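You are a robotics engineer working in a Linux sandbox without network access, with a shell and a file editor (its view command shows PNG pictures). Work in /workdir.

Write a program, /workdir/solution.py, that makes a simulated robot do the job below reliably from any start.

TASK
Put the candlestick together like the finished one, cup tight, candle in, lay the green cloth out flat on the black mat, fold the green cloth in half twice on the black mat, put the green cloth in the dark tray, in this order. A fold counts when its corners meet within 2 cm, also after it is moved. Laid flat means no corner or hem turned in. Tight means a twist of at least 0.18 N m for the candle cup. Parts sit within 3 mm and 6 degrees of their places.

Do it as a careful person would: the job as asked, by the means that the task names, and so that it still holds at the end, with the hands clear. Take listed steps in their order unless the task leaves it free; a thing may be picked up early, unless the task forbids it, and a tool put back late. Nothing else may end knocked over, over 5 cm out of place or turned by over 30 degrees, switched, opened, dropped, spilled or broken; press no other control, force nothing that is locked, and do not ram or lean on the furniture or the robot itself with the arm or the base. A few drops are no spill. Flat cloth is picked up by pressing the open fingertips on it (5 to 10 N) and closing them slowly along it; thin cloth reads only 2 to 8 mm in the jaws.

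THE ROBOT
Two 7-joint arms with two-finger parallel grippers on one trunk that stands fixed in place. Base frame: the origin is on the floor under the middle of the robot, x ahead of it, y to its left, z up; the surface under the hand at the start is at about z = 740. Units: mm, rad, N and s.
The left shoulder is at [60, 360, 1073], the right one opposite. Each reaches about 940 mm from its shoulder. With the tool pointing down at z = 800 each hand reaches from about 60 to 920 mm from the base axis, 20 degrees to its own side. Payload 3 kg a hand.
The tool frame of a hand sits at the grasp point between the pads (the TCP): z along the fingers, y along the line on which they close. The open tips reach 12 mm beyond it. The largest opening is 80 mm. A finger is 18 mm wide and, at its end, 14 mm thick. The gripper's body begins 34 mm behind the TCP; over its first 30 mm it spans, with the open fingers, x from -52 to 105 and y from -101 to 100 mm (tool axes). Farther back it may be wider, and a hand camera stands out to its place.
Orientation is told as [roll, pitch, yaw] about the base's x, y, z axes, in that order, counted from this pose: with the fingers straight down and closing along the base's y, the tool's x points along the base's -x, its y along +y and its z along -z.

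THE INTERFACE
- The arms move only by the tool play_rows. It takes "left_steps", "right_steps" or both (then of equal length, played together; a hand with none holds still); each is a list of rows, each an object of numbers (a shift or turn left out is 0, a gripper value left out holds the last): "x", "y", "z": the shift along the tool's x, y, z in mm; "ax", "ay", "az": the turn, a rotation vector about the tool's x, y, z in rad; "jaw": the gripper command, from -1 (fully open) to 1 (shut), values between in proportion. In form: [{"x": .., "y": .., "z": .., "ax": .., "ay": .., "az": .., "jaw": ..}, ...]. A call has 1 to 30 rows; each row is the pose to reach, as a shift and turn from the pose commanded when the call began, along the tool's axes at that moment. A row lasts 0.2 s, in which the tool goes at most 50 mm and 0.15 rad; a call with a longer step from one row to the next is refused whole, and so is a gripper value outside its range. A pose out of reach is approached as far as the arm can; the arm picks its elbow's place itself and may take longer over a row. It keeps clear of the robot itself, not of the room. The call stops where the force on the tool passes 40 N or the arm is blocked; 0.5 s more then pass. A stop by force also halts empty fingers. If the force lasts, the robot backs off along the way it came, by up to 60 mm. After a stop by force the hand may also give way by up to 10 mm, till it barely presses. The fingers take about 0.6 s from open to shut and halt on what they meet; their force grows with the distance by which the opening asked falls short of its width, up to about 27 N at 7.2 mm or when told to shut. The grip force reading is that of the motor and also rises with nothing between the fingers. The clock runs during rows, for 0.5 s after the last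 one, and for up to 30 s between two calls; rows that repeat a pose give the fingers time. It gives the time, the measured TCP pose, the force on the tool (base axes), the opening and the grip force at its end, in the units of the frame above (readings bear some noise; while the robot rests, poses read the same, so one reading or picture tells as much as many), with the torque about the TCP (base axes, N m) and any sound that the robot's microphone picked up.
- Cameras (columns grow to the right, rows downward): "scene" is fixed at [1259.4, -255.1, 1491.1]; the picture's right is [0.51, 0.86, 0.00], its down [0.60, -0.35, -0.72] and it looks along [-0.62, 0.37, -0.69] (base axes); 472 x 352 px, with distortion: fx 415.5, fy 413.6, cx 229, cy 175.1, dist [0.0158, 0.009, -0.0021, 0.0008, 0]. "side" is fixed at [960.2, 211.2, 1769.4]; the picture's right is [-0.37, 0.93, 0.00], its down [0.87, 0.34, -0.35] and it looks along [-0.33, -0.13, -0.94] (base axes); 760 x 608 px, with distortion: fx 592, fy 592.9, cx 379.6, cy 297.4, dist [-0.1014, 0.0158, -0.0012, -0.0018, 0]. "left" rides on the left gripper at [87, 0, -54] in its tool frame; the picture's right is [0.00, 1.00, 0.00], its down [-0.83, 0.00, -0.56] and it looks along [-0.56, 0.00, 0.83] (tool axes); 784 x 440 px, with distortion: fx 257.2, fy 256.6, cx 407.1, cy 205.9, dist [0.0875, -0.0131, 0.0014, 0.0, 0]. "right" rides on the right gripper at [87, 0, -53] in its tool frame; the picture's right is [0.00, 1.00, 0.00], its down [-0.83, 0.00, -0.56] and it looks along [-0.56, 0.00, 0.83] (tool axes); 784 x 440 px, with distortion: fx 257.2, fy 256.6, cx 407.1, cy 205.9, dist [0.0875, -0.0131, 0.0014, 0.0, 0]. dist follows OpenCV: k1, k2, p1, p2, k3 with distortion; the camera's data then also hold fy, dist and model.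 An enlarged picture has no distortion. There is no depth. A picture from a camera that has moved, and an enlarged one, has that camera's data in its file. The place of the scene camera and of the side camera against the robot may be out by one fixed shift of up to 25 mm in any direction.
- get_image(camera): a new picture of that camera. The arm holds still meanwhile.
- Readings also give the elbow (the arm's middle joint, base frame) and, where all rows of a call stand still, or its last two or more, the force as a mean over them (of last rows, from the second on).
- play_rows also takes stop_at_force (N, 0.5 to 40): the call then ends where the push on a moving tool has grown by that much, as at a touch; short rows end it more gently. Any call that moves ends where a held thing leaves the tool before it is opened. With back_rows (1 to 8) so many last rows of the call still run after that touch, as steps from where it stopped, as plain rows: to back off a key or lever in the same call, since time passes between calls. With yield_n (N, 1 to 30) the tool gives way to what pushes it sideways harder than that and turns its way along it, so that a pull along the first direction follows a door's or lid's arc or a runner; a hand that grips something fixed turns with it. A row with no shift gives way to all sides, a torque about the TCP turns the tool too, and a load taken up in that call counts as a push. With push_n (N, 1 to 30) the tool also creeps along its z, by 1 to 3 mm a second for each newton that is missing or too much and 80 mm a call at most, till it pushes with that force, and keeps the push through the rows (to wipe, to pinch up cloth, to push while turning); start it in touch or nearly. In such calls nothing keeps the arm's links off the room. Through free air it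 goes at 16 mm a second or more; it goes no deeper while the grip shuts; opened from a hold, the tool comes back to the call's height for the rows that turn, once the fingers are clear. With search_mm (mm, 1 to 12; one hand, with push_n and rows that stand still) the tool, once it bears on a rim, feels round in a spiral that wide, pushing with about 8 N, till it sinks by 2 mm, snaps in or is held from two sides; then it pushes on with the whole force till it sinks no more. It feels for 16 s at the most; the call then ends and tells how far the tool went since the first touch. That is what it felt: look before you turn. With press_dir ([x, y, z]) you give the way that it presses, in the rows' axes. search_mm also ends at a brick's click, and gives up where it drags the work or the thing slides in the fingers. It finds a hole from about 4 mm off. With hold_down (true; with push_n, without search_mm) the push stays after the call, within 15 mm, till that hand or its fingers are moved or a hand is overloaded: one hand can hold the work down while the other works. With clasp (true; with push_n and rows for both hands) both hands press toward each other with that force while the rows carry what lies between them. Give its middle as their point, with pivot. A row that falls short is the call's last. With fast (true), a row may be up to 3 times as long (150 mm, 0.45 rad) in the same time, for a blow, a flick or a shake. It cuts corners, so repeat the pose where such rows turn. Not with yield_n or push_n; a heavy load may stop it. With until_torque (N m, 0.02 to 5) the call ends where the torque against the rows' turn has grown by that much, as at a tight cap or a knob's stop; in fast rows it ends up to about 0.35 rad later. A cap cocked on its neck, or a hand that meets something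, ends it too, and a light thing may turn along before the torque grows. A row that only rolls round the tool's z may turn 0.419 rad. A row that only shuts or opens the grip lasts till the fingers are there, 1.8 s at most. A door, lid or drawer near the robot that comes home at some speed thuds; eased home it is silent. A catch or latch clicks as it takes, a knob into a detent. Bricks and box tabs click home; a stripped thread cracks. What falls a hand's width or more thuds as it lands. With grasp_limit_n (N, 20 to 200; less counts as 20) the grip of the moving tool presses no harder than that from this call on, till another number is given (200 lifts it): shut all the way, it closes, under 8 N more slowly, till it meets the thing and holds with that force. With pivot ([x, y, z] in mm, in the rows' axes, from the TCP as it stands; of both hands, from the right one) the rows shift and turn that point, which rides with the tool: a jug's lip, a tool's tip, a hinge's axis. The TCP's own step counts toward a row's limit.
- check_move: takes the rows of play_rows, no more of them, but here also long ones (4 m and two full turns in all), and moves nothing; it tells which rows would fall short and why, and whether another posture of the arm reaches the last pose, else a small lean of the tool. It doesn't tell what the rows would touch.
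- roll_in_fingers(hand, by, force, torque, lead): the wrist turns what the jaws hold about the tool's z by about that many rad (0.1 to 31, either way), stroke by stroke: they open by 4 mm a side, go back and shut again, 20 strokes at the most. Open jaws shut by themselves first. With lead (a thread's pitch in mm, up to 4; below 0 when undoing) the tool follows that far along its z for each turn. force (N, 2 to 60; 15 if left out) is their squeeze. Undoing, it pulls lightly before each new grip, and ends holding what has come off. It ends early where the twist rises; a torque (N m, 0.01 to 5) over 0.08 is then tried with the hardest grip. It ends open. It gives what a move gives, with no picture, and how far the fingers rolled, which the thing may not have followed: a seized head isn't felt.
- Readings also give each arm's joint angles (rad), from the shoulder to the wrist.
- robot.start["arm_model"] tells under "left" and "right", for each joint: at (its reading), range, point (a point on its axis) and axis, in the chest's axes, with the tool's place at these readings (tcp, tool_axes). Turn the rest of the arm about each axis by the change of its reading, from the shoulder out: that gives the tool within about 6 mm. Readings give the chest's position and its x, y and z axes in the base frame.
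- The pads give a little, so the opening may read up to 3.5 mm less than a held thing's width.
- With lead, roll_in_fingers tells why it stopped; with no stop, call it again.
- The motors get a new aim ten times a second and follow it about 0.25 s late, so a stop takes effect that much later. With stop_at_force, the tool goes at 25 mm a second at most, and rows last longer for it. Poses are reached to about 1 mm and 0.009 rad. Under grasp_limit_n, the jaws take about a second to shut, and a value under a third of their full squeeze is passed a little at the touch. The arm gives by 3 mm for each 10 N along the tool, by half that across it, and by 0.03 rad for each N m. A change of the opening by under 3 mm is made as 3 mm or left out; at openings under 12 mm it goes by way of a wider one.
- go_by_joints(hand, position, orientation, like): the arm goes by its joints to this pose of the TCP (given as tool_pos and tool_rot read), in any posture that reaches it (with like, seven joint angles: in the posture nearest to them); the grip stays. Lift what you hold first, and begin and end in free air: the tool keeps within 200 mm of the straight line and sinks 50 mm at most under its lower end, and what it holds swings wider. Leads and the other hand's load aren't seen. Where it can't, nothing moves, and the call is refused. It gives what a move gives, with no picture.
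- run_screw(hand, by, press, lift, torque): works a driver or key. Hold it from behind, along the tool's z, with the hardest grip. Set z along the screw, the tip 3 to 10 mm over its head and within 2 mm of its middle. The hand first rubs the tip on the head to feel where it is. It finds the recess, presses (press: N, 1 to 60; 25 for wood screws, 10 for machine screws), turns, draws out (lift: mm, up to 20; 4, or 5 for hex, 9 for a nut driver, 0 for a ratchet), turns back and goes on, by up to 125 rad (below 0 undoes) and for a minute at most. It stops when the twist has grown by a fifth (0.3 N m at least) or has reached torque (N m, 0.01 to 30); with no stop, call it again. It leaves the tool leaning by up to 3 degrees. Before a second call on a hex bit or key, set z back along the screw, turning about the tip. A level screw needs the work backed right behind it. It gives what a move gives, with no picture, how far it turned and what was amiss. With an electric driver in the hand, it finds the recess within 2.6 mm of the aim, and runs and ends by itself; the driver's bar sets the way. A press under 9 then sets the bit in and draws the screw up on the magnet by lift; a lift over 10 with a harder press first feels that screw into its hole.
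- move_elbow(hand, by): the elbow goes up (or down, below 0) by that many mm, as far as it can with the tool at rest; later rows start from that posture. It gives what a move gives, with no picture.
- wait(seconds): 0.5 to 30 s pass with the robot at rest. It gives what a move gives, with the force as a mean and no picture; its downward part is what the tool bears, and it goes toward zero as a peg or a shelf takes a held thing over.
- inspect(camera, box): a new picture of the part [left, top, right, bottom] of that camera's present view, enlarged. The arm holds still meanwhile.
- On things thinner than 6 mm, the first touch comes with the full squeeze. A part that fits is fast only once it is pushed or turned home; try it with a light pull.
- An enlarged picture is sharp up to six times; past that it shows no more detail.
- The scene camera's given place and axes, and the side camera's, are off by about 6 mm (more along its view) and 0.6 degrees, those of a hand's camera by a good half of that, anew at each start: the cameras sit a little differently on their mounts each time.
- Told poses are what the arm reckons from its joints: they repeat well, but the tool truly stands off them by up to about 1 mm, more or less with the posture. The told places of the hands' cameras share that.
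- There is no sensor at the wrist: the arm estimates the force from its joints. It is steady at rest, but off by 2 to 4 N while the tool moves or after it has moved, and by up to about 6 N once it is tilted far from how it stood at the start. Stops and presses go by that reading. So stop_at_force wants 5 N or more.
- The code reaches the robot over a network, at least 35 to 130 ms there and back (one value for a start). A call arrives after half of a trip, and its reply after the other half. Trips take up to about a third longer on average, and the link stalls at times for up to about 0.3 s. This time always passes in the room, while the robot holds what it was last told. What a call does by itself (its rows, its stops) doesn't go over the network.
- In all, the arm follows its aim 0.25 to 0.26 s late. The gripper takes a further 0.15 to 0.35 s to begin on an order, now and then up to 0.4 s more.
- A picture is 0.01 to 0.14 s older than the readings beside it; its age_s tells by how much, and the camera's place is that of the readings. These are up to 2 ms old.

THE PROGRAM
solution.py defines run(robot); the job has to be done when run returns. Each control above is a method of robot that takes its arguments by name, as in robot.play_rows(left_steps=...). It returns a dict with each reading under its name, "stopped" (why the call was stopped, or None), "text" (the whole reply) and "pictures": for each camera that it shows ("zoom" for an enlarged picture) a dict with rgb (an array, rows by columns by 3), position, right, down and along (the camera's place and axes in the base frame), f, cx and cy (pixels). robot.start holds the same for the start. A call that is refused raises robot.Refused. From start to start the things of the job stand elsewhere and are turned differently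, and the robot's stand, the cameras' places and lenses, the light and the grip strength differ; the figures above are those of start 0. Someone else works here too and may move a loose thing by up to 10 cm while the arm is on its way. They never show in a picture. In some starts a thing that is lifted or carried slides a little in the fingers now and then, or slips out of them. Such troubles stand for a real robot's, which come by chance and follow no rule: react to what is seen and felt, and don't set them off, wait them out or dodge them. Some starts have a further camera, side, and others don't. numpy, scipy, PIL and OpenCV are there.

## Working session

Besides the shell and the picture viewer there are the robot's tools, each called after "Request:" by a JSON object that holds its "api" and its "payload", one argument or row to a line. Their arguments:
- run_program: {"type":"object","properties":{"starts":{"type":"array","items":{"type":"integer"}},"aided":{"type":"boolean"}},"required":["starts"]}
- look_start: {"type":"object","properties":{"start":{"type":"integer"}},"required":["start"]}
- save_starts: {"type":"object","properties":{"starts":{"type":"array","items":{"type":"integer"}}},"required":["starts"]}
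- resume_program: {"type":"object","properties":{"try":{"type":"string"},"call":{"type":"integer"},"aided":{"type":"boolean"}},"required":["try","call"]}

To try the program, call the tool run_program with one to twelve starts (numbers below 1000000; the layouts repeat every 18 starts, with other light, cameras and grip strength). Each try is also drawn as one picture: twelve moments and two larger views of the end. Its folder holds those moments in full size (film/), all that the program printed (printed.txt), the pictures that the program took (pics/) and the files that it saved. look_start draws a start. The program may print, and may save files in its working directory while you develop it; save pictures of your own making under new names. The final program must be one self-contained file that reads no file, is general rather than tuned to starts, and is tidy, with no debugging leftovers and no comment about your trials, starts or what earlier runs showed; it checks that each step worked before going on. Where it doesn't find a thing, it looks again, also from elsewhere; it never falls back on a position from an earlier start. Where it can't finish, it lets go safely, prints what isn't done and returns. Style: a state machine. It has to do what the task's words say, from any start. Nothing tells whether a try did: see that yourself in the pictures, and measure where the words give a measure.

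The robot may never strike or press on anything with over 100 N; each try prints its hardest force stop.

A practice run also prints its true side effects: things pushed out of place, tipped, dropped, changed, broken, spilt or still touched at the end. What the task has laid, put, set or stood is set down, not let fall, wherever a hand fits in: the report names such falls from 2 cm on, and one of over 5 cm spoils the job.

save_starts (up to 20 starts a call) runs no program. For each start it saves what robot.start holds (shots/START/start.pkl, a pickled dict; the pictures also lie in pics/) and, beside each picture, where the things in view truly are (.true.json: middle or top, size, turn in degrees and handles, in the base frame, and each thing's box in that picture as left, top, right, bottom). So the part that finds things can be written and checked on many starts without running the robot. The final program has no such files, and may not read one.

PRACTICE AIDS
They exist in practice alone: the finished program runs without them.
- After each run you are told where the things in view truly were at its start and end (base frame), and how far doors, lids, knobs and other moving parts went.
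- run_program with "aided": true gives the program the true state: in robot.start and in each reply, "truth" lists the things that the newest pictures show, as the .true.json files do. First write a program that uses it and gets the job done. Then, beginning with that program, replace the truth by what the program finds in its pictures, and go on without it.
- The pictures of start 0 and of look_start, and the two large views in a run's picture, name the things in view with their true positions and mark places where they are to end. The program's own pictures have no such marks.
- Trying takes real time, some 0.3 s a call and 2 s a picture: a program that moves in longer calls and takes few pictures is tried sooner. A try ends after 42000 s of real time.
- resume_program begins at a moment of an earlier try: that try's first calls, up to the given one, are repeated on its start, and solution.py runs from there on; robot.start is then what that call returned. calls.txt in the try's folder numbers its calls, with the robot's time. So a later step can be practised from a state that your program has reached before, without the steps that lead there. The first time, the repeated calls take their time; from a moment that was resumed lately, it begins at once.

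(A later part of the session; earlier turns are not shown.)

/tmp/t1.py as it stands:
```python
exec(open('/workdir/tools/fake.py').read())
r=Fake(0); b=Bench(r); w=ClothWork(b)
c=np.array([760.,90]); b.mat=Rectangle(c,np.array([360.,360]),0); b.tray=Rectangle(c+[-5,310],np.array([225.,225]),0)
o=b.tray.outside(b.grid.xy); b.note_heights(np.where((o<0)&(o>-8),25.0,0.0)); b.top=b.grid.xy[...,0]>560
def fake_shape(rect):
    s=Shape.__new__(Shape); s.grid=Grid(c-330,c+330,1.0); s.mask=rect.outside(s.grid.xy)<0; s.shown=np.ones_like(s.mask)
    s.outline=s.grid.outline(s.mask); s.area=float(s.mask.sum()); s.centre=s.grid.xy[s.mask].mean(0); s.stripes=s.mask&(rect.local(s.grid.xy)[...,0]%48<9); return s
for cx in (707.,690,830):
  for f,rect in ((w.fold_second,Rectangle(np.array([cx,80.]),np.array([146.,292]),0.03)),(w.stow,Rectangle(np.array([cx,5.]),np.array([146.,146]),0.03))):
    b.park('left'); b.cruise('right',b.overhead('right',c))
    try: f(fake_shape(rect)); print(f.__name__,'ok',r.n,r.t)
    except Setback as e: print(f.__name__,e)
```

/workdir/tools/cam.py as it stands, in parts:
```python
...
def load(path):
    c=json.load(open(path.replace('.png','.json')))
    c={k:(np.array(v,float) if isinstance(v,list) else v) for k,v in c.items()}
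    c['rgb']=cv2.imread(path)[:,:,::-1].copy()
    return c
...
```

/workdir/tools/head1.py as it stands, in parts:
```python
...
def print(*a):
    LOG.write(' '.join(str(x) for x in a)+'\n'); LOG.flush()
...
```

```bash
cd /workdir; sed -n 250,285p src/70_cloth.py; cat src/60_candlestick.py | head -330
```

```text
        return span - 6.0

    @property
    def before_table(self):
        return self.bench.mat.corners()[:, 0].min() - 80.0

    def spread(self, grips, tips):
        """Hold the cloth up with both hands, stretch it and lay it down.

        Two corners of one hem are laid down toward the robot, which leaves the cloth flat.  Anything else is drawn
        in over the table's edge, which strokes out the corners that hang free and leaves them within reach."""
        arms, bench = self.arms, self.bench
        middle, out = bench.mat.centre[0], self.before_table
        self.pinch(grips)
        yaws, span = self.hanging(grips)
        lifted = {hand: self.reaching(hand, at(grip.pose.point, bench.mat_z + 170.0), grip.pose.yaw)
                  for hand, grip in grips.items()}
        self.carry_both([lifted, self.line(middle - 100.0, 330.0, span, yaws)], 40.0)
        span = self.stretch(middle - 100.0, span, CLOTH_SIDE + 50.0, yaws)
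        hem = min(tip.likeness for tip in tips) > 0.45 and abs(span - (CLOTH_SIDE - 2 * self.INSET)) < 20.0
        self.turn_over = hem and not self.turn_over
        if self.turn_over:
            end = middle - CLOTH_SIDE / 2 + 12.0
            self.carry_both([self.line(end + 295.0, 312.0, span, yaws)], 35.0)
            stops = ((225, 285), (45, 60), (0, 22))
            self.carry_both([self.line(end + x, height, span, yaws) for x, height in stops], 44.0)
            self.release(HANDS, stroke=(-12.0, 0.0, 8.0))
        else:
            self.carry_both([self.line(out, 330.0, span, yaws)], 30.0)
            stops = ((out, 120), (out + 90, 80), (middle + 100, 45))
            self.carry_both([self.line(x, height, span, yaws) for x, height in stops], 35.0)
            self.release(HANDS, hover=8.0)
        self.let_go = [(arms.aim[hand].point[:2], tip.likeness) for hand, tip in zip(HANDS, tips)]

    def lies_flat(self, shape):
        """A full square with all four corners out, inside the mat."""
# ---------------------------------------------------------------------------------------------------------------
# The candlestick
# ---------------------------------------------------------------------------------------------------------------

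@dataclass
class Grasp:
    pose: Pose
    opening: float
    width: float  # that the fingers should find
    righting: np.ndarray = dataclasses.field(default_factory=lambda: np.zeros(2))  # the lean it can take off a part
    merit: float = 0.0
    room: float = 0.0


class CandlestickWork:
    """Stands the foot clear of the mat and builds on it, all with the right hand."""

    SEAT = {BALL: 28.0, STEM: 54.0, COLLAR: 104.0, PAN: 120.0, CUP: 131.0, CANDLE: 146.0}  # over the table
    LOOK = 215.0  # the TCP's height over the table when it locates a part
    PALM = 31.0  # the rod may reach this far into the hand
    THREAD = 24.0  # the cup turns this far before it begins to get tight
    PRESS = 20.0  # on the cup: it lets the foot stand a twist of 0.3 N m before it turns along
    TWIST = 0.21

    def __init__(self, bench):
        self.bench, self.arms = bench, bench.arms
        self.stances = {}  # of the foot and the loose parts
        self.stack = []  # what is on the foot
        self.held = None
        self.load = np.zeros((0, 3))  # the held part's rings, in the tool frame
        self.width = 0.0
        self.screwed = 0.0

    @property
    def hand(self):
        return self.arms.aim["right"]

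    def holds(self):
        return abs(self.arms.width("right") - self.width) < 3.0

    def check_hold(self):
        if self.held and not self.holds():
            raise Setback("the " + self.held.name + " slipped out of the fingers")

    def move(self, *poses, **options):
        stopped = self.arms.move("right", *poses, **options)
        self.check_hold()
        if stopped:
            raise Setback("the right hand was stopped")

    # Where the parts are -----------------------------------------------------------------------------------------

    def shape(self, part):
        """The foot's outline takes in the brass that is on it."""
        steps = list(part.profile)
        for upper in [upper for upper in self.stack if part is FOOT and upper.colour is brass]:
            raised = [(self.SEAT[upper] + height, radius) for height, radius in upper.profile]
            steps += [step for step in raised if step[0] >= steps[-1][0] and step != steps[-1]]
        return dataclasses.replace(part, profile=tuple(steps))

    def note(self, part, place, lean=(0.0, 0.0)):
        """Keep a part's stance, and the room that it takes up."""
        stance = self.stances[part] = Stance(self.shape(part), self.bench.spot(place), lean)
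        if stance.tilt:
            top = stance.points[..., 2].max() - self.bench.table_z
            heights = np.linspace(0.2, 0.8, math.ceil(part.height / 15.0)) * part.height
            self.bench.standing[part.name] = [(stance.on_axis(height)[:2], part.radius + 2.0, top) for height in heights]
            return
        profile = stance.part.profile
        cylinders = [(max(low[1], high[1]), high[0]) for low, high in zip(profile, profile[1:])]
        if part is FOOT:
            cylinders += [(ROD_RADIUS, ROD_TOP)] + [(CANDLE.radius, self.SEAT[CANDLE] + WICK_TOP)] * (CANDLE in self.stack)
        if part is CANDLE:
            cylinders.append((2.0, WICK_TOP))
        self.bench.standing[part.name] = [(stance.place, radius, top) for radius, top in cylinders
                                          if not any(wider >= radius and taller > top for wider, taller in cylinders)]

    def forget(self, part):
        self.stances.pop(part, None)
        self.bench.standing.pop(part.name, None)

    def find(self):
        """Look for the foot and the loose parts, also from other places if need be."""
        wanted = {self.shape(part): part for part in PARTS if part not in self.stack}
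        for shift in ((0.0, 0.0), (0.0, 130.0), (-30.0, -60.0)):
            found = find_parts(self.bench.look_beside_mat(shift), list(wanted), self.bench.table_z)
            for shape, stance in found.items():
                self.note(wanted[shape], stance.place, stance.lean)
            if len(found) == len(wanted):
                return
        raise Setback("not to be seen: " + ", ".join(shape.name for shape in wanted if shape not in found))

    def sight(self, part, reach, any_way_up=False):
        """Locate a part in an enlarged picture from where the hand is.  Tells how far off it was."""
        stance = self.stances[part]
        view = self.arms.zoom("right", stance.points.reshape(-1, 1, 3) + (reach + 5.0) * SQUARE)
        fit, seen = (locate_any_way_up([view], stance.part, stance.spot, reach) if any_way_up
                     else locate([view], stance, reach))
        if fit < 0.45:
            raise Setback("the " + part.name + " is not where it was")
        self.note(part, seen.place, seen.lean)
        return norm(seen.place - stance.place)

    def sight_from_above(self, part, pose):
        for _ in range(3):
            before = self.stances[part].place
            self.travel(pose)
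            if self.sight(part, 14.0, True) < 5.0:
                return
            pose = pose.moved(at(self.stances[part].place - before, 0.0))
        raise Setback("the " + part.name + " does not stay in its place")

    def true_up_camera(self):
        """Seen from opposite sides the foot must be in one place: that tells the camera's error at this range."""
        views = []
        here = Pose(self.stances[FOOT].spot + self.LOOK * UP, self.hand.yaw)
        turned = [here.turned(turn) for turn in (-math.pi, math.pi, -2.5, 2.5)]
        for pose in (here, max(turned, key=lambda pose: yaw_allowed("right", pose))):
            self.sight_from_above(FOOT, pose)
            views.append((self.stances[FOOT].place, self.arms.pose("right").axes))
        (first, first_axes), (second, second_axes) = views
        error = np.linalg.solve((first_axes - second_axes)[:2, :2], first - second)
        if norm(error) < 3.0:
            shift = at(second_axes[:2, :2] @ error, 0.0)
            self.arms.camera_error["right"][:3] -= self.arms.lens("right").told_axes.T @ shift
            self.note(FOOT, second - shift[:2])

    # Choosing a grasp --------------------------------------------------------------------------------------------

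    def leaning_poses(self, point, ahead, tilts, opening):
        """Poses that lean one way and close level on a point, raised a little if the table demands it."""
        ground = self.bench.spot(point)[2]
        highest = max(point[2], ground + 10.0) + 7.5
        low = heading("right", point) + YAW_RANGE["right"][0]
        for flip, tilt in itertools.product((0.0, math.pi), tilts):
            pose = Pose(point, low + (ahead + flip - low) % (2 * math.pi), tilt * way(ahead))
            pose = pose.at_height(max(point[2], self.bench.resting(pose, opening, ground, 1.2).point[2]))
            if pose.point[2] < highest and yaw_allowed("right", pose) and reach_left("right", pose) >= 0.0:
                yield pose

    def standing_grasps(self, stance):
        """From straight above if the arm reaches that far, else leaning outward as little as may be."""
        part, out = stance.part, heading("right", stance.place)
        point = stance.on_axis(part.grip)
        poses = [Pose(point, out + turn) for turn in np.arange(*YAW_RANGE["right"], 0.17)]
        if reach_left("right", poses[0]) < 6.0:
            poses = [pose.moved(at(-4.0 * pose.lean, 0.0)) for turn in (0.0, -0.2, 0.2, -0.45, 0.45)
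                     for pose in self.leaning_poses(point, out + turn, np.arange(0.1, 0.82, 0.05), 40.0)]
        return [Grasp(pose, part.width + spare, part.width, merit=0.2 * spare + 6.0 * min(pose.axes[2, 0], 0.0)
                      - (0.5 * norm(pose.lean) or 0.8 * abs(pose.yaw - self.hand.yaw)))
                for pose in poses for spare in (20.0, 12.0)]

    def fallen_grasps(self, stance):
        """Best across the axis and leaning toward the bottom, for then the hand can right the part by leaning back."""
        part, bottom = stance.part, angle_of(stance.lean)
        height, width = part.waist
        if stance.tilt > 3.0:
            ways = [(angle, height, width, 0.0, True) for angle in np.arange(0.0, 6.2, 0.39)]
        else:
            ways = [(bottom + back + skew, height, width, skew, not skew and (part.reversible or not back))
                    for back in (0.0, math.pi) for skew in (0.0, -0.4, 0.4, -0.75, 0.75)]
            ways += [(bottom + side, part.height / 2, part.height, 0.2, False)
                     for side in (-ON_SIDE, ON_SIDE) if part.height < 60.0]
        grasps = []
        for ahead, height, width, skew, rights in ways:
            opening = min(width + 16.0 + 0.6 * part.height * abs(skew), 80.0)
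            tilts = (0.0, 0.2, 0.4, 0.6, 0.8) + (0.44, 0.47, 0.5, 0.53, 0.56, 0.7, 0.85) * rights
            for pose in self.leaning_poses(stance.on_axis(height), ahead, tilts, opening):
                turn = self.righting(stance, pose, way(ahead), opening) if rights else 0.0
                merit = 9.0 * turn - 6.0 * abs(skew) - max(norm(pose.lean), turn - norm(pose.lean))
                grasps.append(Grasp(pose, opening, width, turn * way(ahead), merit))
        return grasps

    def righting(self, stance, pose, ahead, opening):
        """How much of a quarter turn the hand can give a part and still set it down; nought if too little."""
        load = (stance.points - pose.point) @ pose.axes
        for turn in np.arange(min(stance.tilt, ON_SIDE), ON_SIDE - stance.part.slack - 0.01, -0.04):
            after = Pose(np.zeros(3), pose.yaw, pose.lean - turn * ahead)
            if self.bench.resting(after, opening, after.place(load)[..., 2].min(), 1.0).point[2] <= 0.0:
                return turn
        return 0.0

    def grasps(self, stance, ignore=()):
        """The grasps of a part, best first: with room all round."""
        grasps = self.fallen_grasps(stance) if stance.tilt else self.standing_grasps(stance)
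        for grasp in grasps:
            grasp.room = self.bench.room_for("right", grasp.pose, grasp.opening, (stance.part.name, *ignore))
            grasp.merit += (min(grasp.room, 14.0) - 30.0 * (grasp.room < 4.0)
                            + 0.3 * min(reach_left("right", grasp.pose), 10.0))
        if not grasps:
            raise Setback("the " + stance.part.name + " is out of reach")
        return sorted(grasps, key=lambda grasp: -grasp.merit)

    # Moving the parts --------------------------------------------------------------------------------------------

    def travel(self, goal, opening=None):
        """Up, across and down to a pose, no higher than is needed to keep the hand and its load clear of things."""
        bench, start = self.bench, self.hand
        width = max(self.arms.width("right"), opening or 0.0)
        load = self.load.reshape(-1, 3)[::2]
        count = math.ceil(max(norm((goal.point - start.point)[:2]) / 25.0, start.angle_to(goal) / 0.25)) + 1
        level = max(start.point[2], goal.point[2])
        for z in [*np.arange(level, bench.table_z + bench.CRUISE, 25.0), max(level, bench.table_z + bench.CRUISE)]:
            across = [start.blend(goal, share).at_height(z) for share in np.linspace(0.0, 1.0, count + 1)]
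            swept = (np.r_[hand_points(pose, width), forearm_points("right", pose), pose.place(load)] for pose in across)
            if all(bench.room(points) >= 12.0 and points[:, 2].min() > bench.table_z + 10.0 for points in swept):
                break
        step = 32.0 if self.held else 40.0
        path = [drawn_in("right", pose.at_height(z), 0.0) for pose in (start, goal)] + [goal]
        if abs(goal.yaw - start.yaw) > 0.6 and norm(path[1].point - path[0].point) < 8.0:
            self.move(path.pop(0), step=step, width=opening)
            self.arms.roll("right", goal.yaw - self.hand.yaw)
        moves = [pose for before, pose in zip([self.hand] + path, path)
                 if norm(pose.point - before.point) + pose.angle_to(before) > 1e-3]
        if moves:
            self.move(*moves, step=step, width=opening)

    def choose_grasp(self, part):
        for grasp in self.grasps(self.stances[part])[:12]:
            above = grasp.pose.moved(UP * 60.0)
            if grasp.room >= 2.0 and (not self.stances[part].tilt or self.arms.can_follow({"right": [above, grasp.pose]})):
                return grasp
        raise Setback("there is no room to grasp the " + part.name)

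    def look_pose(self, part, grasp):
        """From where the camera sees a part well, on the way to a grasp."""
        pose, table_z = grasp.pose, self.bench.table_z
        upright = Pose(at(pose.point, table_z + self.LOOK), pose.yaw)
        if reach_left("right", upright) > 6.0:
            return upright
        return pose.at_height(table_z + self.bench.CRUISE).moved(at(-250.0 * pose.lean, 0.0))

    def pick(self, part):
        """Look at the part from above and once more from close by, then take it."""
        arms = self.arms
        before, grasp = self.stances[part], self.choose_grasp(part)
        arms.jaws(grasp.opening, "right")
        self.sight_from_above(part, self.look_pose(part, grasp))
        stance = self.stances[part]
        if stance.tilt or before.tilt or norm(stance.place - before.place) > 3.0:
            grasp = self.choose_grasp(part)
        else:
            grasp.pose = grasp.pose.moved(stance.spot - before.spot)
        top = stance.points[..., 2].max() if stance.tilt else stance.spot[2] + {FOOT: ROD_TOP, CANDLE: WICK_TOP}.get(part, part.height)
        self.travel(grasp.pose.at_height(self.hand.point[2]), grasp.opening)
        self.move(grasp.pose.at_height(top + TIP + 12.0))
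        if self.sight(part, 8.0) > 4.5:
            raise Setback("the " + part.name + " was moved")
        arms.move("right", grasp.pose, step=5.0, stop_at_force=9.0)
        if self.hand.point[2] > grasp.pose.point[2] + 2.5:
            raise Setback("the fingers came down on something")
        if not grasp.pose.lean.any() and not stance.tilt:
            arms.centre("right", np.zeros(3), stance.place)
        arms.jaws(0.0, "right", grasp_limit_n=200.0)
        self.width = arms.width("right")
        if not -4.0 < self.width - grasp.width < (18.0 if stance.tilt else 4.0):
            self.let_go(grasp.opening)
            raise Setback("the fingers missed the " + part.name)
        pose = arms.pose("right")
        gripped = stance.on_axis(part.waist[0] if stance.tilt else part.grip)
        self.held, self.load = part, (stance.points - pose.point) @ pose.axes
        self.load[..., 1] -= pose.axes[:, 1] @ (gripped - pose.point)
        self.forget(part)
        self.move(self.hand.moved(UP * 12.0), step=12.0)
        return grasp

    def over(self, place, height, pose=None):
        """The pose, turned like a given one or the present one, that has the held part at a height over a place."""
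        low, high = heading("right", place) + np.array(YAW_RANGE["right"])
        pose = pose or self.hand.swung(np.clip(self.hand.yaw, low - 0.05, high + 0.05) - self.hand.yaw)
        points = self.load @ pose.axes.T
        return pose.to(self.bench.spot(place) + height * UP - at(points.mean((0, 1)), points[..., 2].min()))

    def let_go(self, opening):
        self.arms.jaws(opening, "right")
        self.held, self.load = None, np.zeros((0, 3))
        self.arms.move("right", self.hand.moved(UP * 30.0), step=15.0)
        self.move(self.hand.at_height(max(self.hand.point[2] + 20.0, self.bench.table_z + self.LOOK)))

    def lean_of_load(self, pose):
        """The held part's lean, were the hand in this pose."""
        bottom = unit(pose.axes @ (self.load[0] - self.load[-1]).mean(0))
        bottom *= -1.0 if self.held.reversible and bottom[2] > 0.7 else 1.0
        tilt = math.acos(np.clip(-bottom[2], -1.0, 1.0))
        nearest = min((0.0, *self.held.falls), key=lambda rest: abs(rest - tilt) - 0.2 * (rest == 0.0))
        return nearest * way(angle_of(bottom))

    def ways_down(self, turned, fallen, suits, wish, enough):
        """Places for the held part and poses of the hand that fit there, best first."""
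        bench, part = self.bench, self.held
        radius = max(part.radius, part.height / 2) + 15.0 if fallen else part.radius
        swings = [turned.swung(angle) for angle in sorted(np.arange(-4.8, 4.9, 0.4), key=abs)] if fallen else [None]
        tried = np.zeros((0, 2))
        for place in bench.free_places(radius, wish, enough):
            near = 480.0 < norm(place - SHOULDER["right"][:2]) < 775.0
            if not near or np.any(np.linalg.norm(tried - place, axis=1) < 18.0) or not suits(place):
                continue
            tried = np.r_[tried, [place]]
            for pose in (self.over(place, 0.0, swing) for swing in swings):
                outward = pose.lean @ way(heading("right", place)) >= 0.5 * norm(pose.lean) - 0.3
                if (outward and (yaw_allowed("right", pose) or not fallen) and reach_left("right", pose) >= 5.0
                        and bench.room_for("right", pose, min(self.width + 18.0, 80.0)) >= 10.0):
                    yield place, pose

    def set_down(self, righting=(0.0, 0.0), suits=lambda place: True, wish=None, enough=45.0):
        """Put the held part down where it can be grasped well, having turned it toward upright as told."""
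        part, arms = self.held, self.arms
        shoulder = SHOULDER["right"][:2]
        turned = Pose(self.hand.point, self.hand.yaw, self.hand.lean - righting)
        fallen = bool(norm(righting) or self.lean_of_load(turned).any())
        if wish is None:
            wish = shoulder + (640.0 if fallen else 700.0) * unit(self.hand.point[:2] - shoulder)

        def will_do(place, pose):
            stance = Stance(part, self.bench.spot(place), self.lean_of_load(pose))
            grasp = self.grasps(stance)[0]
            return (grasp.room >= 10.0 and (not stance.tilt or grasp.righting.any())
                    and (not fallen or arms.can_follow({"right": [pose.moved(UP * 60.0), pose]})))

        options = list(itertools.islice(self.ways_down(turned, fallen, suits, wish, enough), 60))
        if not options:
            raise Setback("there is no free place for the " + part.name)
        place, pose = next((option for option in options if will_do(*option)), options[0])
        self.travel(self.over(place, 14.0, pose))
        arms.move("right", self.over(place, 4.0), step=5.0, stop_at_force=9.0)
        arms.move("right", self.over(place, -1.5), step=1.5, stop_at_force=6.0)
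        self.note(part, arms.pose("right").place(self.load).mean((0, 1)), self.lean_of_load(self.hand))
        self.let_go(min(self.width + 18.0, 80.0))
        if fallen:
            self.find()
```

```bash
cd /workdir; sed -n 330,490p src/60_candlestick.py; cat dev/stick1.py; cat tools/fake3.py tools/dry_stick.py tools/seq.py; ls runs runs/* | head -80
```

```text
            self.find()

    def clear_way(self, part):
        """Move aside a part that leaves no room to grasp this one."""
        stance = self.stances[part]
        if self.grasps(stance)[0].room >= 4.0:
            return
        for other in [other for other in self.stances if other not in (part, FOOT)]:
            grasp = self.grasps(stance, (other.name,))[0]
            if grasp.room >= 4.0:
                taken = KDTree(hand_points(grasp.pose, grasp.opening)[:, :2])
                self.set_down(self.pick(other).righting, lambda place: taken.query(place)[0] > other.radius + 30.0)
                return

    def take(self, part):
        """Get a part upright into the upright hand, fetching it nearer and righting it first if need be."""
        for _ in range(6):
            self.clear_way(part)
            grasp = self.pick(part)
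            if not grasp.pose.lean.any() and not self.lean_of_load(self.hand).any():
                return
            self.set_down(grasp.righting)
        raise Setback("the " + part.name + " could not be taken upright")

    def put_back(self):
        """After a setback: what the hand still holds is put on the table."""
        if self.held and self.holds():
            self.bench.rise("right")
            self.set_down()
        self.held, self.load = None, np.zeros((0, 3))
        self.arms.jaws(min(self.arms.width("right") + 16.0, 80.0), "right")
        self.bench.rise("right")

    # Building ----------------------------------------------------------------------------------------------------

    def stand_foot(self):
        """Carry the foot to where the finished candlestick is not in the way of the work on the mat."""
        bench = self.bench

        def suits(place):
            return (bench.mat.outside(place) > 230.0 and place[1] < bench.mat.centre[1]
                    and all(bench.room_for("right", Pose(at(place, bench.table_z + 140.0), yaw), 50.0, (FOOT.name,)) >= 15.0
                            for yaw in np.arange(0.0, 6.2, 0.7)))

        self.take(FOOT)
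        self.set_down(suits=suits, wish=bench.mat.centre + [-150.0, -480.0], enough=20.0)
        self.true_up_camera()

    def bottom(self):
        """How high the held part's bottom is over the foot's."""
        return self.arms.pose("right").place(self.load[0].mean(0))[2] - self.stances[FOOT].spot[2]

    def lower(self, entry, end, deep):
        """Lower the held part onto the rod or into the cup, feeling for the way in where it stays on the rim."""
        arms = self.arms
        self.sight_from_above(FOOT, self.over(self.stances[FOOT].place, max(self.LOOK - self.held.grip, entry + 20.0)))
        place = self.stances[FOOT].place
        self.move(self.over(place, entry + 10.0), step=30.0)
        arms.centre("right", self.load[0].mean(0), place)
        if self.sight(FOOT, 6.0) > 3.5:
            raise Setback("the foot was moved")
        self.note(FOOT, place)
        for feeling in ({}, {}, {"search_mm": 5.0}, {"search_mm": 5.0}):
            arms.move("right", self.hand.moved(UP * (end - self.bottom())), step=4.0, stop_at_force=7.0)
            self.check_hold()
            if self.bottom() < deep:
                return
            arms.play({"right": [self.hand] * 2}, push_n=7.0, **feeling)
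        raise Setback("the " + self.held.name + " did not go in")

    def finish(self, part):
        self.stack.append(part)
        self.note(FOOT, self.stances[FOOT].place)
        self.let_go(min(part.width + 18.0, 80.0))

    def thread(self, part):
        """Slide a part down the rod as far as the hand can follow it."""
        self.take(part)
        end = max(self.SEAT[part] - 2.0, ROD_TOP - self.PALM - part.grip)
        self.lower(ROD_TOP, end, min(end + 12.0, ROD_TOP - 11.0))
        self.finish(part)

    def yaw_range(self):
        return heading("right", self.stances[FOOT].place) + np.array(YAW_RANGE["right"])

    def set_on_cup(self):
        """Set the cup on the rod's thread and give it a first turn."""
        self.take(CUP)
        self.travel(Pose(self.stances[FOOT].spot + self.LOOK * UP, self.yaw_range()[1]))
        self.lower(ROD_TOP, self.SEAT[CUP] - 2.0, ROD_TOP - 3.5)
        self.screwed = 0.0
        self.turn_cup(2 * math.pi, self.PRESS)
        self.finish(CUP)

    def grip_cup(self):
        """Take the cup anew, with the wrist wound back."""
        arms, high = self.arms, self.yaw_range()[1]
        arms.jaws(CUP.width + 20.0, "right")
        self.sight_from_above(FOOT, Pose(self.stances[FOOT].spot + self.LOOK * UP, high))
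        self.move(Pose(self.stances[FOOT].spot + (self.SEAT[CUP] + CUP.grip + 2.0) * UP, high), step=15.0)
        arms.centre("right", np.zeros(3), self.stances[FOOT].place)
        arms.jaws(0.0, "right")
        if abs(arms.width("right") - CUP.width) > 4.0:
            raise Setback("the fingers missed the cup")

    def turn_cup(self, angle, press):
        """Turn the cup under pressure, no farther than the wrist goes."""
        arms, before = self.arms, self.hand.yaw
        if arms.force("right")[2] < press - 6.0:
            arms.play({"right": [self.hand] * 4}, push_n=press)
        arms.roll("right", max(-angle, self.yaw_range()[0] - before), 0.3, push_n=press)
        self.screwed += before - self.hand.yaw

    def twist_cup(self):
        """Turn the cup on in small steps under pressure.  Tells whether the twist shows it to be tight."""
        lowest = self.stances[FOOT].spot[2] + self.SEAT[CUP] + CUP.grip - 8.0
        twists = []
        while self.hand.yaw > self.yaw_range()[0] + 0.2 and self.hand.point[2] > lowest:
            self.turn_cup(0.2, self.PRESS)
            twists.append(self.arms.twist("right"))
            if len(twists) >= 5 and np.mean(twists[-5:]) > self.TWIST:
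                return True
        return len(twists) >= 3 and np.mean(twists[-3:]) > self.TWIST

    def tighten_cup(self):
        for _ in range(12):
            self.grip_cup()
            if self.screwed < self.THREAD - 0.5:
                self.turn_cup(self.THREAD - self.screwed, 6.0)
                tight = False
            else:
                tight = self.twist_cup()
            self.let_go(CUP.width + 20.0)
            if tight:
                return
        raise Setback("the cup does not get tight")

    def put_in_candle(self):
        self.take(CANDLE)
        self.lower(self.SEAT[CUP] + CUP.height, self.SEAT[CANDLE] - 2.0, self.SEAT[CANDLE] + 10.0)
        self.arms.play({"right": [self.hand] * 6}, push_n=15.0)
        self.finish(CANDLE)

    def candle_is_in(self):
        """Whether the candle is seen standing on the foot's axis, as deep as the cup lets it."""
        self.sight_from_above(FOOT, Pose(self.stances[FOOT].spot + self.bench.CRUISE * UP, self.hand.yaw))
        hidden = self.SEAT[CUP] + CUP.height - self.SEAT[CANDLE]
        showing = dataclasses.replace(CANDLE, profile=tuple((max(height - hidden, 0.0), radius)
                                                            for height, radius in CANDLE.profile))
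        seated = Stance(showing, self.stances[FOOT].spot + (self.SEAT[CANDLE] + hidden) * UP)
        fit, seen = locate([self.arms.zoom("right", seated.points.reshape(-1, 1, 3) + 12.0 * SQUARE)], seated, 8.0)
        return fit > 0.4 and norm(seen.place - seated.place) < 4.5
NAMES={'foot':'candlestick foot','ball':'brass ball','stem':'brass stem','collar':'brass collar','drip pan':'drip pan','cup':'candle cup','candle':'red candle'}
def watch_stick(spy,w):
    global locate,locate_any_way_up
    def wrapfit(inner):
        def spied(views,*a):
            r=inner(views,*a); w.last=r; return r
        return spied
    locate=wrapfit(locate); locate_any_way_up=wrapfit(locate_any_way_up)
    sight=w.sight
    def s2(part,reach,*a):
        g=w.stances[part].place
        try: return sight(part,reach,*a)
        finally:
            f,st=w.last; b=st.place; t=spy.truth.get(NAMES[part.name],{})
            log('SIGHT',spy.n,part.name,len(w.stack),f'z{w.hand.point[2]:.0f} yaw{w.hand.yaw:.2f} fit {f:.2f} at {b[0]:.2f} {b[1]:.2f} moved {b[0]-g[0]:.2f} {b[1]-g[1]:.2f} lean {st.tilt:.2f} {angle_of(st.lean):.2f} truth',t.get('centre'),t.get('tilt'),t.get('yaw'))
    w.sight=s2
    for n in ('pick','set_down','lower','true_up_camera','find','turn_cup'):
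        def g(*a,n=n,f=getattr(w,n),**k):
            log('>',n,getattr(a[0],'name','') if a else ''); r=f(*a,**k)
            log('<',n,f't={spy.clock}',(r.pose.point,round(r.pose.yaw,2),r.pose.lean,r.opening,'room',round(r.room,1),'right',round(norm(r.righting),2),'w',w.width) if n=='pick' else '',
                round(w.bottom(),1) if n=='lower' else '',(r,round(w.screwed,2),round(w.hand.point[2],1)) if n=='turn_cup' else '',
                ' '.join(f"{p.name}{s.place}"+(f'L{s.tilt:.2f},{angle_of(s.lean):.2f}' if s.tilt else '') for p,s in w.stances.items()) if n=='find' else ''); return r
        setattr(w,n,g)
def begin(spy,b,w):
    for p,st in b.survey().items(): w.note(p,st.place,st.lean)
    log('mat',b.mat,{h:np.r_[e[:3],e[3:]*1000] for h,e in b.arms.camera_error.items()}); log('table',b.table_z,b.tray,'t',spy.clock)
def do(w,steps,most=6):
    fails=0; lost=False
    while steps and fails<most:
        try:
            if lost: w.put_back(); w.find(); lost=False
            steps[0](); steps.pop(0)
        except Setback as e:
            fails+=1; log('SETBACK',e); print('SETBACK',e); lost=True
    return not steps
def all_steps(w): return [w.stand_foot]+[lambda p=p:w.thread(p) for p in (BALL,STEM,COLLAR,PAN)]+[w.set_on_cup,w.tighten_cup,w.put_in_candle]
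def side_look(b,w):
    p=w.stances[FOOT].place; b.cruise('right',Pose(at(p+[30,200],1060),-1.45),width=80); b.arms.zoom('right',at(p,740)+rings([(0,60),(260,30)],8)); b.arms.look('right')
# stand-in with parts that can lie any way up, and slips
exec(open('/workdir/tools/fake2.py').read())
class Fake3(Fake2):
    def __init__(s,k,move=None,drops=None,seed=0):
        super().__init__(k,move); s.R={p:np.eye(3) for p in PARTS}; s.drops=dict(drops or {}); s.rng=np.random.default_rng(seed)
    def pts(s,p,n=24): return s.at[p]+rings(p.profile,n)@s.R[p].T
    def on_stick(s,p): return p is not FOOT and norm(s.at[p][:2]-s.at[FOOT][:2])<4
    def settle(s,p,lean=None,shift=0):
        if lean is None:
            b=-s.R[p][:,2]
            if p.reversible and b[2]>0: b=-b
            t=math.acos(np.clip(-b[2],-1,1)); r=min((0.,*p.falls),key=lambda r:abs(r-t)-(0.4 if p is PAN and r==0 else 0)); lean=r*way(angle_of(b))
            if p is not PAN and abs(r-t)>0.2: print('   dropped askew',p.name,t)
        if s.on_stick(p): s.at[p][2]=s.support(p); s.R[p]=np.eye(3); return
        st=Stance(p,at(s.pts(p).mean((0,1))[:2]+shift,740.),lean); s.at[p]=st.base; s.R[p]=st.turn
    def play_rows(s,**k):
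        rows=k.get('right_steps'); s.r=dict(s.r); stop=None
        if rows and 'left_steps' not in k:
            P0=s.P['right']; prev=P0
            for i,r in enumerate(rows):
                P=Pose.from_axes(P0.place([r[a] for a in 'xyz']),P0.axes@Rotation.from_rotvec([r[a] for a in('ax','ay','az')]).as_matrix(),prev.yaw)
                if 'until_torque' in k:
                    s.rolled+=prev.yaw-P.yaw
                    if s.rolled>25.3: stop='torque'
                prev=P; low=754-P.point[2] if P.point[1]>s.dy-90 and not P.lean.any() else 740-hand_points(P,s.r['right_width'])[:,2].min()
                if s.hold:
                    s.at[s.hold]=P.place(s.off); s.R[s.hold]=P.axes@s.rel; low=max(low,s.support(s.hold)-s.pts(s.hold)[...,2].min())
                    if s.hold in s.drops and P.point[2]>850:
                        s.settle(s.hold,s.drops.pop(s.hold)*way(s.rng.uniform(0,6.3)),s.rng.uniform(-12,12,2)); s.hold=None; stop='left the tool'; low=0; s.r['right_width']=0
                if low>0.01:
                    if 'stop_at_force' not in k and low>1: print('   RAM',low)
                    d=P0.axes.T@(UP*low); r=dict(r,**{a:r[a]+d[j] for j,a in enumerate('xyz')}); stop='force'
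                    if s.hold: s.at[s.hold][2]+=low
                s.check(P)
                if stop: k['right_steps']=rows[:i]+[r]; break
            if 'jaw' in rows[-1]:
                w=40*(1-rows[-1]['jaw'])
                if w<1 and not s.hold:
                    for p in PARTS:
                        prof=p.profile+(((28,3),(141,3)) if p is FOOT else ())
                        hs=np.arange(0,prof[-1][0]+.1,1.); L=(s.at[p]+rings(list(zip(hs,np.interp(hs,*zip(*prof)))),36).reshape(-1,3)@s.R[p].T-P.point)@P.axes
                        L=L[(np.abs(L[:,0])<9)&(L[:,2]<12)&(L[:,2]>-8)&(np.abs(L[:,1])<s.r['right_width']/2+1)]
                        if len(L)>5: s.hold=p; s.gripw=np.ptp(L[:,1]); s.off=P.axes.T@(s.at[p]-P.point); s.rel=P.axes.T@s.R[p]
                elif s.hold and w>s.gripw+3: s.settle(s.hold); s.hold=None
        s.held=s.gripw if s.hold and rows else 0
        r=Fake.play_rows(s,**k); r['stopped']=stop; r['right_torque']=[0,0,0]; r['right_ft_force']=[0,0,0]; return r
    def check(s,P):
        pts=np.r_[hand_points(P,s.r['right_width']),forearm_points('right',P)]
        s.worst['table']=min(s.worst.get('table',99),np.r_[hand_points(P,40,slice(2,None)),forearm_points('right',P)][:,2].min()-740)
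        if s.hold: pts=np.r_[pts,s.pts(s.hold,12).reshape(-1,3)]
        for i,(x,y,z,c) in enumerate(s.boxes):
            lo,hi=np.array([x,y,z]).T; d=np.linalg.norm(np.maximum(np.maximum(lo-pts,pts-hi),0),axis=1).min(); s.worst['box%d'%i]=min(d,s.worst.get('box%d'%i,99))
        for p,b in s.at.items():
            if p is s.hold or norm(s.pts(p).mean((0,1))[:2]-P.point[:2])<8+25*(s.R[p][2,2]<.9): continue
            L=(pts-b)@s.R[p]
            for R,H in ([(p.radius,p.height)] if p is not FOOT else [(46,8),(30,20),(3,141)]):
                d=np.hypot(np.maximum(np.linalg.norm(L[:,:2],axis=1)-R,0),np.maximum(np.maximum(L[:,2]-H,-L[:,2]),0)).min(); s.worst[p.name]=min(d,s.worst.get(p.name,99))
    def render(s,h,box=None):
        keep=s.at; s.at={}; c=super().render(h,box); s.at=keep; v=View(c,h); im=c['rgb']
        items=[(np.concatenate(q),(170,40,38) if p is CANDLE else (200,160,30)) for p in PARTS for R in [s.pts(p,40)] for q in zip(R,R[1:])]
        for pts,col in sorted(items,key=lambda i:-norm(i[0].mean(0)-v.position)):
            loc=(pts-v.position)@v.axes; px=loc[loc[:,2]>15]
            if len(px)>2: px=px[:,:2]/px[:,2:]*v.focal+v.middle; cv2.fillConvexPoly(im,cv2.convexHull(np.round(np.clip(px,-2e4,2e4)*16).astype(np.int32)),col,cv2.LINE_AA,4)
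        return c
exec(open('/workdir/tools/fake3.py').read())
for d in 'lib stick1'.split(): exec(open(f'/workdir/dev/{d}.py').read())
import time
L0=locate,locate_any_way_up
for k in map(int,sys.argv[1:]):
    if os.path.exists('log.txt'): os.remove('log.txt')
    rng=np.random.default_rng(k); drops={} if k<18 else {p:rng.choice(p.falls) for p in rng.choice(np.array(PARTS[1:],object),2,replace=False)}
    print({p.name:round(t,1) for p,t in drops.items()},end=' ')
    locate,locate_any_way_up=L0; r=Fake3(k%18,drops=drops,seed=k); t=time.process_time()
    spy=Spy(r); b=Bench(spy); w=CandlestickWork(b); watch_stick(spy,w); begin(spy,b,w); ok=do(w,all_steps(w)); os.rename('log.txt',f'log{k}.txt')
    print(k,ok,'sim',round(r.t),'calls',r.n,'cpu',round(time.process_time()-t),'site',r.at[FOOT][:2],[round(b[2]-740) for b in r.at.values()],{a:round(b) for a,b in r.worst.items() if b<12},flush=True)
import sys,glob,re,ast,numpy as np,itertools
np.set_printoptions(suppress=True,precision=0,linewidth=200)
for d in sorted(glob.glob(f'/workdir/runs/{sys.argv[1]}_start*'),key=lambda d:int(d.split('start')[-1])):
    out=[]; packs=[]
    for l in open(d+'/log.txt'):
        if l.startswith('V '): out.append(l.strip())
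        m=re.match(r'(\S*) ?area (\S+) truth (\[.*\]) (\S+)',l)
        if m:
            lab=m[1]; c=np.array(ast.literal_eval(m[3]))
            if lab.startswith(('fold','tray','pat','stow','move')):
                D=max(np.linalg.norm(a-b) for a,b in itertools.combinations(c,2))
                if lab=='fold_first':
                    o=np.argsort(c[:,1]); packs.append(f'F1 {c[o[0]]-c[o[1]]} {c[o[2]]-c[o[3]]}')
                else: packs.append(f'{lab[:6]} D{D:.0f} x{c[:,0]-c[:,0].mean()} y{c[:,1]-c[:,1].mean()} z{c[:,2]-742}'.replace('.','').replace('  ',' '))
            else: out.append(f'{lab[:4]}:{float(m[4])*100:.0f}' if m[4]!='None' else lab)
        if l.startswith('SETBACK'): out.append('!'+l.split()[3][:5])
    print(d.split('start')[-1],' '.join(out))
    for p in packs: print('     ',p)
runs:
002_start0
003_start0
003_start2
004_start0
005_start0
005_start1
005_start2
005_start4
005_start5
005_start6
006_start16
006_start2
006_start4
006_start5
006_start7
006_start8
007_start0
007_start1
007_start10
007_start11
007_start2
007_start3
007_start4
007_start5
007_start6
007_start7
007_start8
007_start9
008_start8
009_start0
009_start1
009_start10
009_start11
009_start2
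009_start3
009_start4
009_start5
009_start6
009_start7
009_start8
009_start9
010_start0
011_start0
011_start1
011_start10
011_start11
011_start2
011_start3
011_start4
011_start5
011_start6
011_start7
011_start8
011_start9
012_start0
012_start1
012_start10
012_start11
012_start2
012_start3
012_start4
012_start5
012_start6
012_start7
012_start8
012_start9
013_start0
013_start1
013_start11
013_start17
013_start2
013_start3
013_start4
013_start5
013_start6
013_start7
013_start8
013_start9
014_start0
```

```bash
cd /workdir; python tools/seq.py 011; python tools/seq.py 012; cat tools/tops.py; ls runs/012_start3 runs/014_start0 | head -40; cat tools/dry_cloth4.py tools/dry_cloth2.py tools/fake.py
```

```text
0 V over 1 44.0 200.0 :20 trai:35 spre:69 spre:99
      F1 [-18. -11.   2.] [-14. -19.   5.]
      fold_s D33 x[15 -2 -9 -3] y[ 1 -9 5 4] z[ 1 2 23 6]
      tray D27 x[ 14 -4  2 -12] y[-0 -2 3 -0] z[ 4 4 21 7]
1 V drape 1 38.0 200.0 :20 trai:36 spre:48 spre:91 spre:95 spre:94
      F1 [-46. -42.  20.] [21. -9.  1.]
      fold_s D74 x[-20 36 -15 -0] y[ -8 40 -10 -22] z[ 3 1 5 14]
      tray D86 x[-25 44 -17 -3] y[ -0 41 -19 -21] z[ 5 4 12 16]
2 V over 2 44.0 20.0 :20 trai:33 !close setb:35 trai:27 trai:29 trai:34 spre:42 spre:49 spre:49 trai:36 spre:67 spre:63
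3 V drape 2 44.0 200.0 :20 trai:35 trai:26 trai:31 spre:65 spre:97
      F1 [-21. -17.  -3.] [-26.   0.   9.]
      fold_s D37 x[ 8 -1 -15  8] y[-0 0 -8 8] z[29 20 1 2]
      tray D30 x[ 5 -9 -12 17] y[-14  3  3  9] z[21 6 4 5]
4 V over 1 38.0 200.0 :20 trai:45 spre:74 spre:89 spre:79 spre:77 spre:77 spre:75 spre:71 trai:34 spre:71 spre:42
5 V drape 1 44.0 20.0 :20 trai:35 spre:64 spre:91 spre:95
      F1 [-27.  -5.   3.] [ -8. -27.  -6.]
      fold_s D29 x[ -4 10  4 -10] y[ 6  7 -19  7] z[6 2 6 1]
      tray D40 x[-14 10  8 -3] y[ 13  0 -20  7] z[8 4 9 4]
6 V over 2 44.0 200.0 :20 trai:32 trai:37 spre:29 trai:28 trai:33 trai:33 spre:38 trai:35 spre:54 spre:94
      F1 [ 27. -10. -17.] [ -9.  -3. -15.]
7 V drape 2 38.0 200.0 :20 trai:47 trai:30 !slipp trai:30 spre:44 spre:54 spre:81 spre:94
      F1 [ 4.  0. -4.] [ -4. -16.  -5.]
      fold_s D81 x[ -2 28 -22 -4] y[ -3 33 -27 -3] z[ 1 12 31 3]
      tray D57 x[ 16  0 -20  4] y[ 14 10 -28  5] z[ 4 16 12 5]
8 V over 1 44.0 20.0 :20 trai:33 spre:87 spre:84 spre:89 spre:81 spre:83 spre:90 spre:87 spre:88 spre:90 spre:89
9 V drape 1 44.0 200.0 :20 trai:40 spre:60 spre:69 trai:32 spre:54 trai:38 trai:26 trai:39 trai:32 spre:29 trai:37
10 V over 2 38.0 200.0 :20 trai:37 trai:36 spre:56 spre:81 spre:98 !is setb:64
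      F1 [-12.  -6.  14.] [110. -33.  12.]
      fold_s D185 x[ 67 -9 -33 -26] y[ 92 32 -64 -60] z[ 1 19 5 1]
      tray D161 x[ 45 -33 -65 52] y[ 70 55 -48 -76] z[ 6 18 4 21]
11 V drape 2 44.0 20.0 :20 trai:34 trai:33 spre:37 spre:28 trai:32 spre:71 spre:64 trai:35 spre:49 spre:71 spre:74
0 V 48.0 56.0 0.0 True :20 trai:35 !slipp trai:43 away:84 towa:78 away:98
      F1 [ 2. -2. -1.] [-4. -1.  6.]
      fold_s D14 x[-6 4 4 -3] y[-2 -2 8 -4] z[6 7 1 2]
1 V 62.0 76.0 0.0 True :20 trai:35 towa:50 away:73 towa:89 away:97
      F1 [ 27. -15.   6.] [  0. -16.   6.]
      fold_s D44 x[ 8  5 -27 15] y[-3 8 -8 3] z[15 1 6 1]
2 V 76.0 56.0 25.0 True :20 trai:49 away:68 away:98
      F1 [ 2. -2.  9.] [-8. -5.  3.]
      fold_s D108 x[-36 23 21 -9] y[-42 49 35 -43] z[ 8 11 1 -1]
      tray D238 x[-51 60 25 -35] y[ -26  70  93 -137] z[14 8 4 1]
      pat D237 x[-50 59 25 -34] y[ -25  70  93 -137] z[14 8 4 1]
3 V 48.0 76.0 25.0 True :20 trai:35 away:63 towa:90 away:96 away:86 towa:76 away:95
4 V 62.0 56.0 0.0 True :20 trai:42 away:54 away:90 towa:81 away:91 !slipp trai:42 away:67
5 V 76.0 76.0 0.0 True :20 trai:48 towa:85 away:86 towa:80 away:95
      F1 [-13.  -2.  -6.] [29. -3.  2.]
      fold_s D45 x[ 6 -6 -5 4] y[ 12  9 10 -31] z[14 3 1 1]
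      tray D65 x[ 3 -12 -28 36] y[ 8  2 -10 -0] z[15 4 7 4]
      pat D65 x[ 4 -11 -28 36] y[ 8  4 -10 -2] z[14 4 7 4]
6 V 48.0 56.0 25.0 False :20 trai:33 towa:61 !slipp trai:47 away:69 !slipp trai:33 away:68
7 V 62.0 76.0 25.0 False :20 trai:31 away:47 away:29 away:30 away:30 trai:44
8 V 76.0 56.0 0.0 False :20 trai:33 away:49 away:36 trai:29 away:57 away:92
      F1 [-13. -46.  -9.] [-97. -48.  17.]
9 V 48.0 76.0 0.0 False :20 trai:44 away:81 !slipp trai:37 away:49 away:94
      F1 [-2. -4.  0.] [-5. -7.  8.]
      fold_s D30 x[ 11 11 -8 -13] y[ 9 0 -2 -8] z[1 1 1 4]
10 V 62.0 56.0 25.0 False :20 trai:35 !close setb:37 away:56 towa:84 away:85 !slipp trai:30 away:72 !slipp trai:33
11 V 76.0 76.0 25.0 False :20 trai:34 away:46 away:76 away:100
      F1 [-7. -9.  0.] [-4. -7. -2.]
      fold_s D34 x[ 2 4 -5 -1] y[ 16  9 -17 -9] z[1 1 2 3]
      tray D201 x[ 24 -61 -49 87] y[ 77  1 -110  32] z[16 2 0 4]
      pat D201 x[ 24 -61 -49 87] y[ 76  1 -110  32] z[18 2 -1 4]
import sys,glob,cv2,numpy as np
run=sys.argv[1]; w=int(sys.argv[2]); ks=sys.argv[3:]
rows=[]
for k in ks:
    ims=[cv2.resize(cv2.imread(f),(w,w),interpolation=cv2.INTER_AREA) for f in sorted(glob.glob(f'/workdir/runs/{run}_start{k}/top_*.png'))]
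    if ims: cv2.putText(ims[0],str(k),(3,w-6),0,0.7,(0,255,255),2); rows.append(np.hstack(ims))
W=max(r.shape[1] for r in rows)
cv2.imwrite('/workdir/view/a.png',np.vstack([np.pad(r,((0,0),(0,W-r.shape[1]),(0,0))) for r in rows]))
runs/012_start3:
calls.txt
film.png
log.txt
printed.txt
solution.py
top_01.png
top_02.png
top_03.png
top_04.png
top_05.png
top_06.png
top_07.png
top_08.png

runs/014_start0:
calls.txt
film
film.png
log.txt
pics
printed.txt
solution.py
exec(open('/workdir/tools/fake.py').read())
exec(open('/tmp/t1.py').read().split('\n',1)[1].split('for cx in')[0])
ims=[]
for run,n in [(2,2),(2,7),(2,8),(2,11),(4,4),(4,5),(6,2),(6,9),(9,2),(9,3),(9,4),(9,6),(11,2),(11,4),(11,7),(11,8),(7,5),(7,6)]:
    l,v,tc,o=cloth_views(f'011_start{run}')[n-1]
    s=Shape(v,745,c); tips=s.tips(); b.park('left'); b.cruise('right',b.overhead('right',c)); w.let_go=[]
    g,ch=w.pair_up(s,w.pairs(s,tips)); im=np.ascontiguousarray(v.sample(at(s.grid.xy,745)))
    px=lambda p:tuple(int(q) for q in (np.asarray(p)[:2]-s.grid.low)[::-1])
    for p in tc: cv2.drawMarker(im,px(p),(255,0,255),cv2.MARKER_TILTED_CROSS,9,2)
    if g:
        for h,x in g.items(): cv2.line(im,px(x.pose.point[:2]-x.inward*22),px(x.pose.point[:2]+x.inward*22),(255,0,0) if h=='left' else (0,0,255),4)
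        w.turn_over=False; w.spread(g,ch)
    ims.append(cv2.resize(show(im)[110:-110,110:-110],(220,220),interpolation=cv2.INTER_AREA))
tile(ims,9)
for f,rect in ((w.fold_first,Rectangle(np.array([755,80.]),np.array([292.,292]),0.05)),(w.fold_second,Rectangle(np.array([690,80.]),np.array([146.,292]),0.03)),(w.stow,Rectangle(np.array([690,130.]),np.array([146.,146]),0.03))):
    b.park('left'); b.cruise('right',b.overhead('right',c)); f(fake_shape(rect)); print(f.__name__,'ok')
w.pat([np.array([680,460.]),np.array([800,400.])],745)
exec(open('/workdir/tools/fake.py').read())
for d in 'lib dbg cloth2'.split(): exec(open(f'/workdir/dev/{d}.py').read())
r=Fake(0).feed('009_start0'); r.start['truth']=[{'name':'candlestick foot','centre':[786,-171,810]}]
run(r)
# a kinematic stand-in for the robot, to catch plain bugs offline
exec(open('/workdir/tools/off.py').read())
class Fake:
    class Refused(Exception): pass
    def __init__(s,k):
        s.start=dict(start(k)); s.r={a:b for a,b in s.start.items() if a!='pictures'}; s.n=0; s.t=0; s.pics=[]
        s.P={h:Pose(s.r[h+'_tool_pos'],0) for h in HANDS}; s.held=2.5
    def play_rows(s,**k):
        s.n+=1; s.r=dict(s.r,stopped=None,text='')
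        for h in HANDS:
            rows=k.get(h+'_steps')
            if not rows: continue
            assert 1<=len(rows)<=30; P0=s.P[h]; prev=P0; pv=np.zeros(3)
            for r in rows:
                d=np.array([r[a] for a in 'xyz']); w=np.array([r[a] for a in('ax','ay','az')])
                P=Pose.from_axes(P0.place(d),P0.axes@Rotation.from_rotvec(w).as_matrix(),prev.yaw)
                ang=norm(Rotation.from_matrix(prev.axes.T@P.axes).as_rotvec()); step=norm(P.point-prev.point)
                assert step<=50 and ang<=(0.419 if step<1e-6 else 0.15),(step,ang)
                if reach_left(h,P)<0 or not -0.25+YAW_RANGE[h][0]<P.yaw-heading(h,P.point)<YAW_RANGE[h][1]+0.25: print('   reach!',h,P.point,round(P.yaw,2),P.lean,round(reach_left(h,P)))
                prev=P
                if 'jaw' in r: s.r[h+'_width']=max(s.held,40*(1-r['jaw']))
            s.P[h]=P; s.r[h+'_tool_pos']=list(P.point); s.r[h+'_tool_rot']=list(Rotation.from_matrix(P.axes@FINGERS_DOWN).as_euler('xyz'))
            j=P.yaw-heading(h,P.point); s.r[h+'_joint angles']=[0]*6+[j if h=='left' else -j]
        s.t+=0.6+0.2*len(rows or k.get('left_steps')); return s.r
    def check_move(s,**k):
        assert all(len(v)<=30 for v in k.values()); return {'text':''}
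    def wait(s,seconds): return s.r
    def feed(s,run): s.files=sorted(glob.glob(f'/workdir/runs/{run}/pics/*.png')); return s
    def _pic(s,name):
        fs=[f for f in s.files if f.endswith(name+'.png') and not os.path.basename(f).startswith('000')]
        f=fs[0]
        if len(fs)>1: s.files.remove(f)
        c=json.load(open(f.replace('.png','.json'))); c['rgb']=cv2.imread(f)[:,:,::-1]
        return dict(s.r,pictures={name:c},text='')
    def get_image(s,camera): return s._pic(camera)
    def inspect(s,camera,box): return s._pic('zoom')
```

```bash
cd /workdir; mkdir -p view; python tools/tops.py 012 190 0 1 3 5 7 9 10 11; python -c "
import cv2; print(cv2.imread('/workdir/view/a.png').shape)"; cat shots/0/pics/*side*.true.json | python -c "
import json,sys
d=json.load(sys.stdin)
for t in (d if isinstance(d,list) else d.get('things',d)):
    if 'cloth' in t['name'] or 'tray' in t['name'] or 'mat' in t['name']: print(t)"; cat runs/012_start0/printed.txt | tail -20
```

```text
(1520, 1900, 3)
{'name': 'green cloth', 'centre': [759.0, 109.0, 764.0], 'corners': [[746.0, -4.0, 750.0], [810.0, 224.0, 747.0], [726.0, 224.0, 752.0], [735.0, -6.0, 757.0]], 'top_z': 807.0, 'own_corners': [[753.0, 122.0, 743.0], [726.0, 14.0, 744.0], [723.0, 123.0, 762.0], [767.0, 234.0, 743.0]], 'lies_open': 0.2, 'box': [304, 344, 430, 436]}
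{'name': 'black mat', 'top': [760.0, 90.0, 742.0], 'size': [356.0, 356.0], 'yaw': -90.0}
{'name': 'dark tray', 'top': [755.0, 400.0, 745.0], 'size': [212.0, 212.0], 'yaw': -90.0}
```

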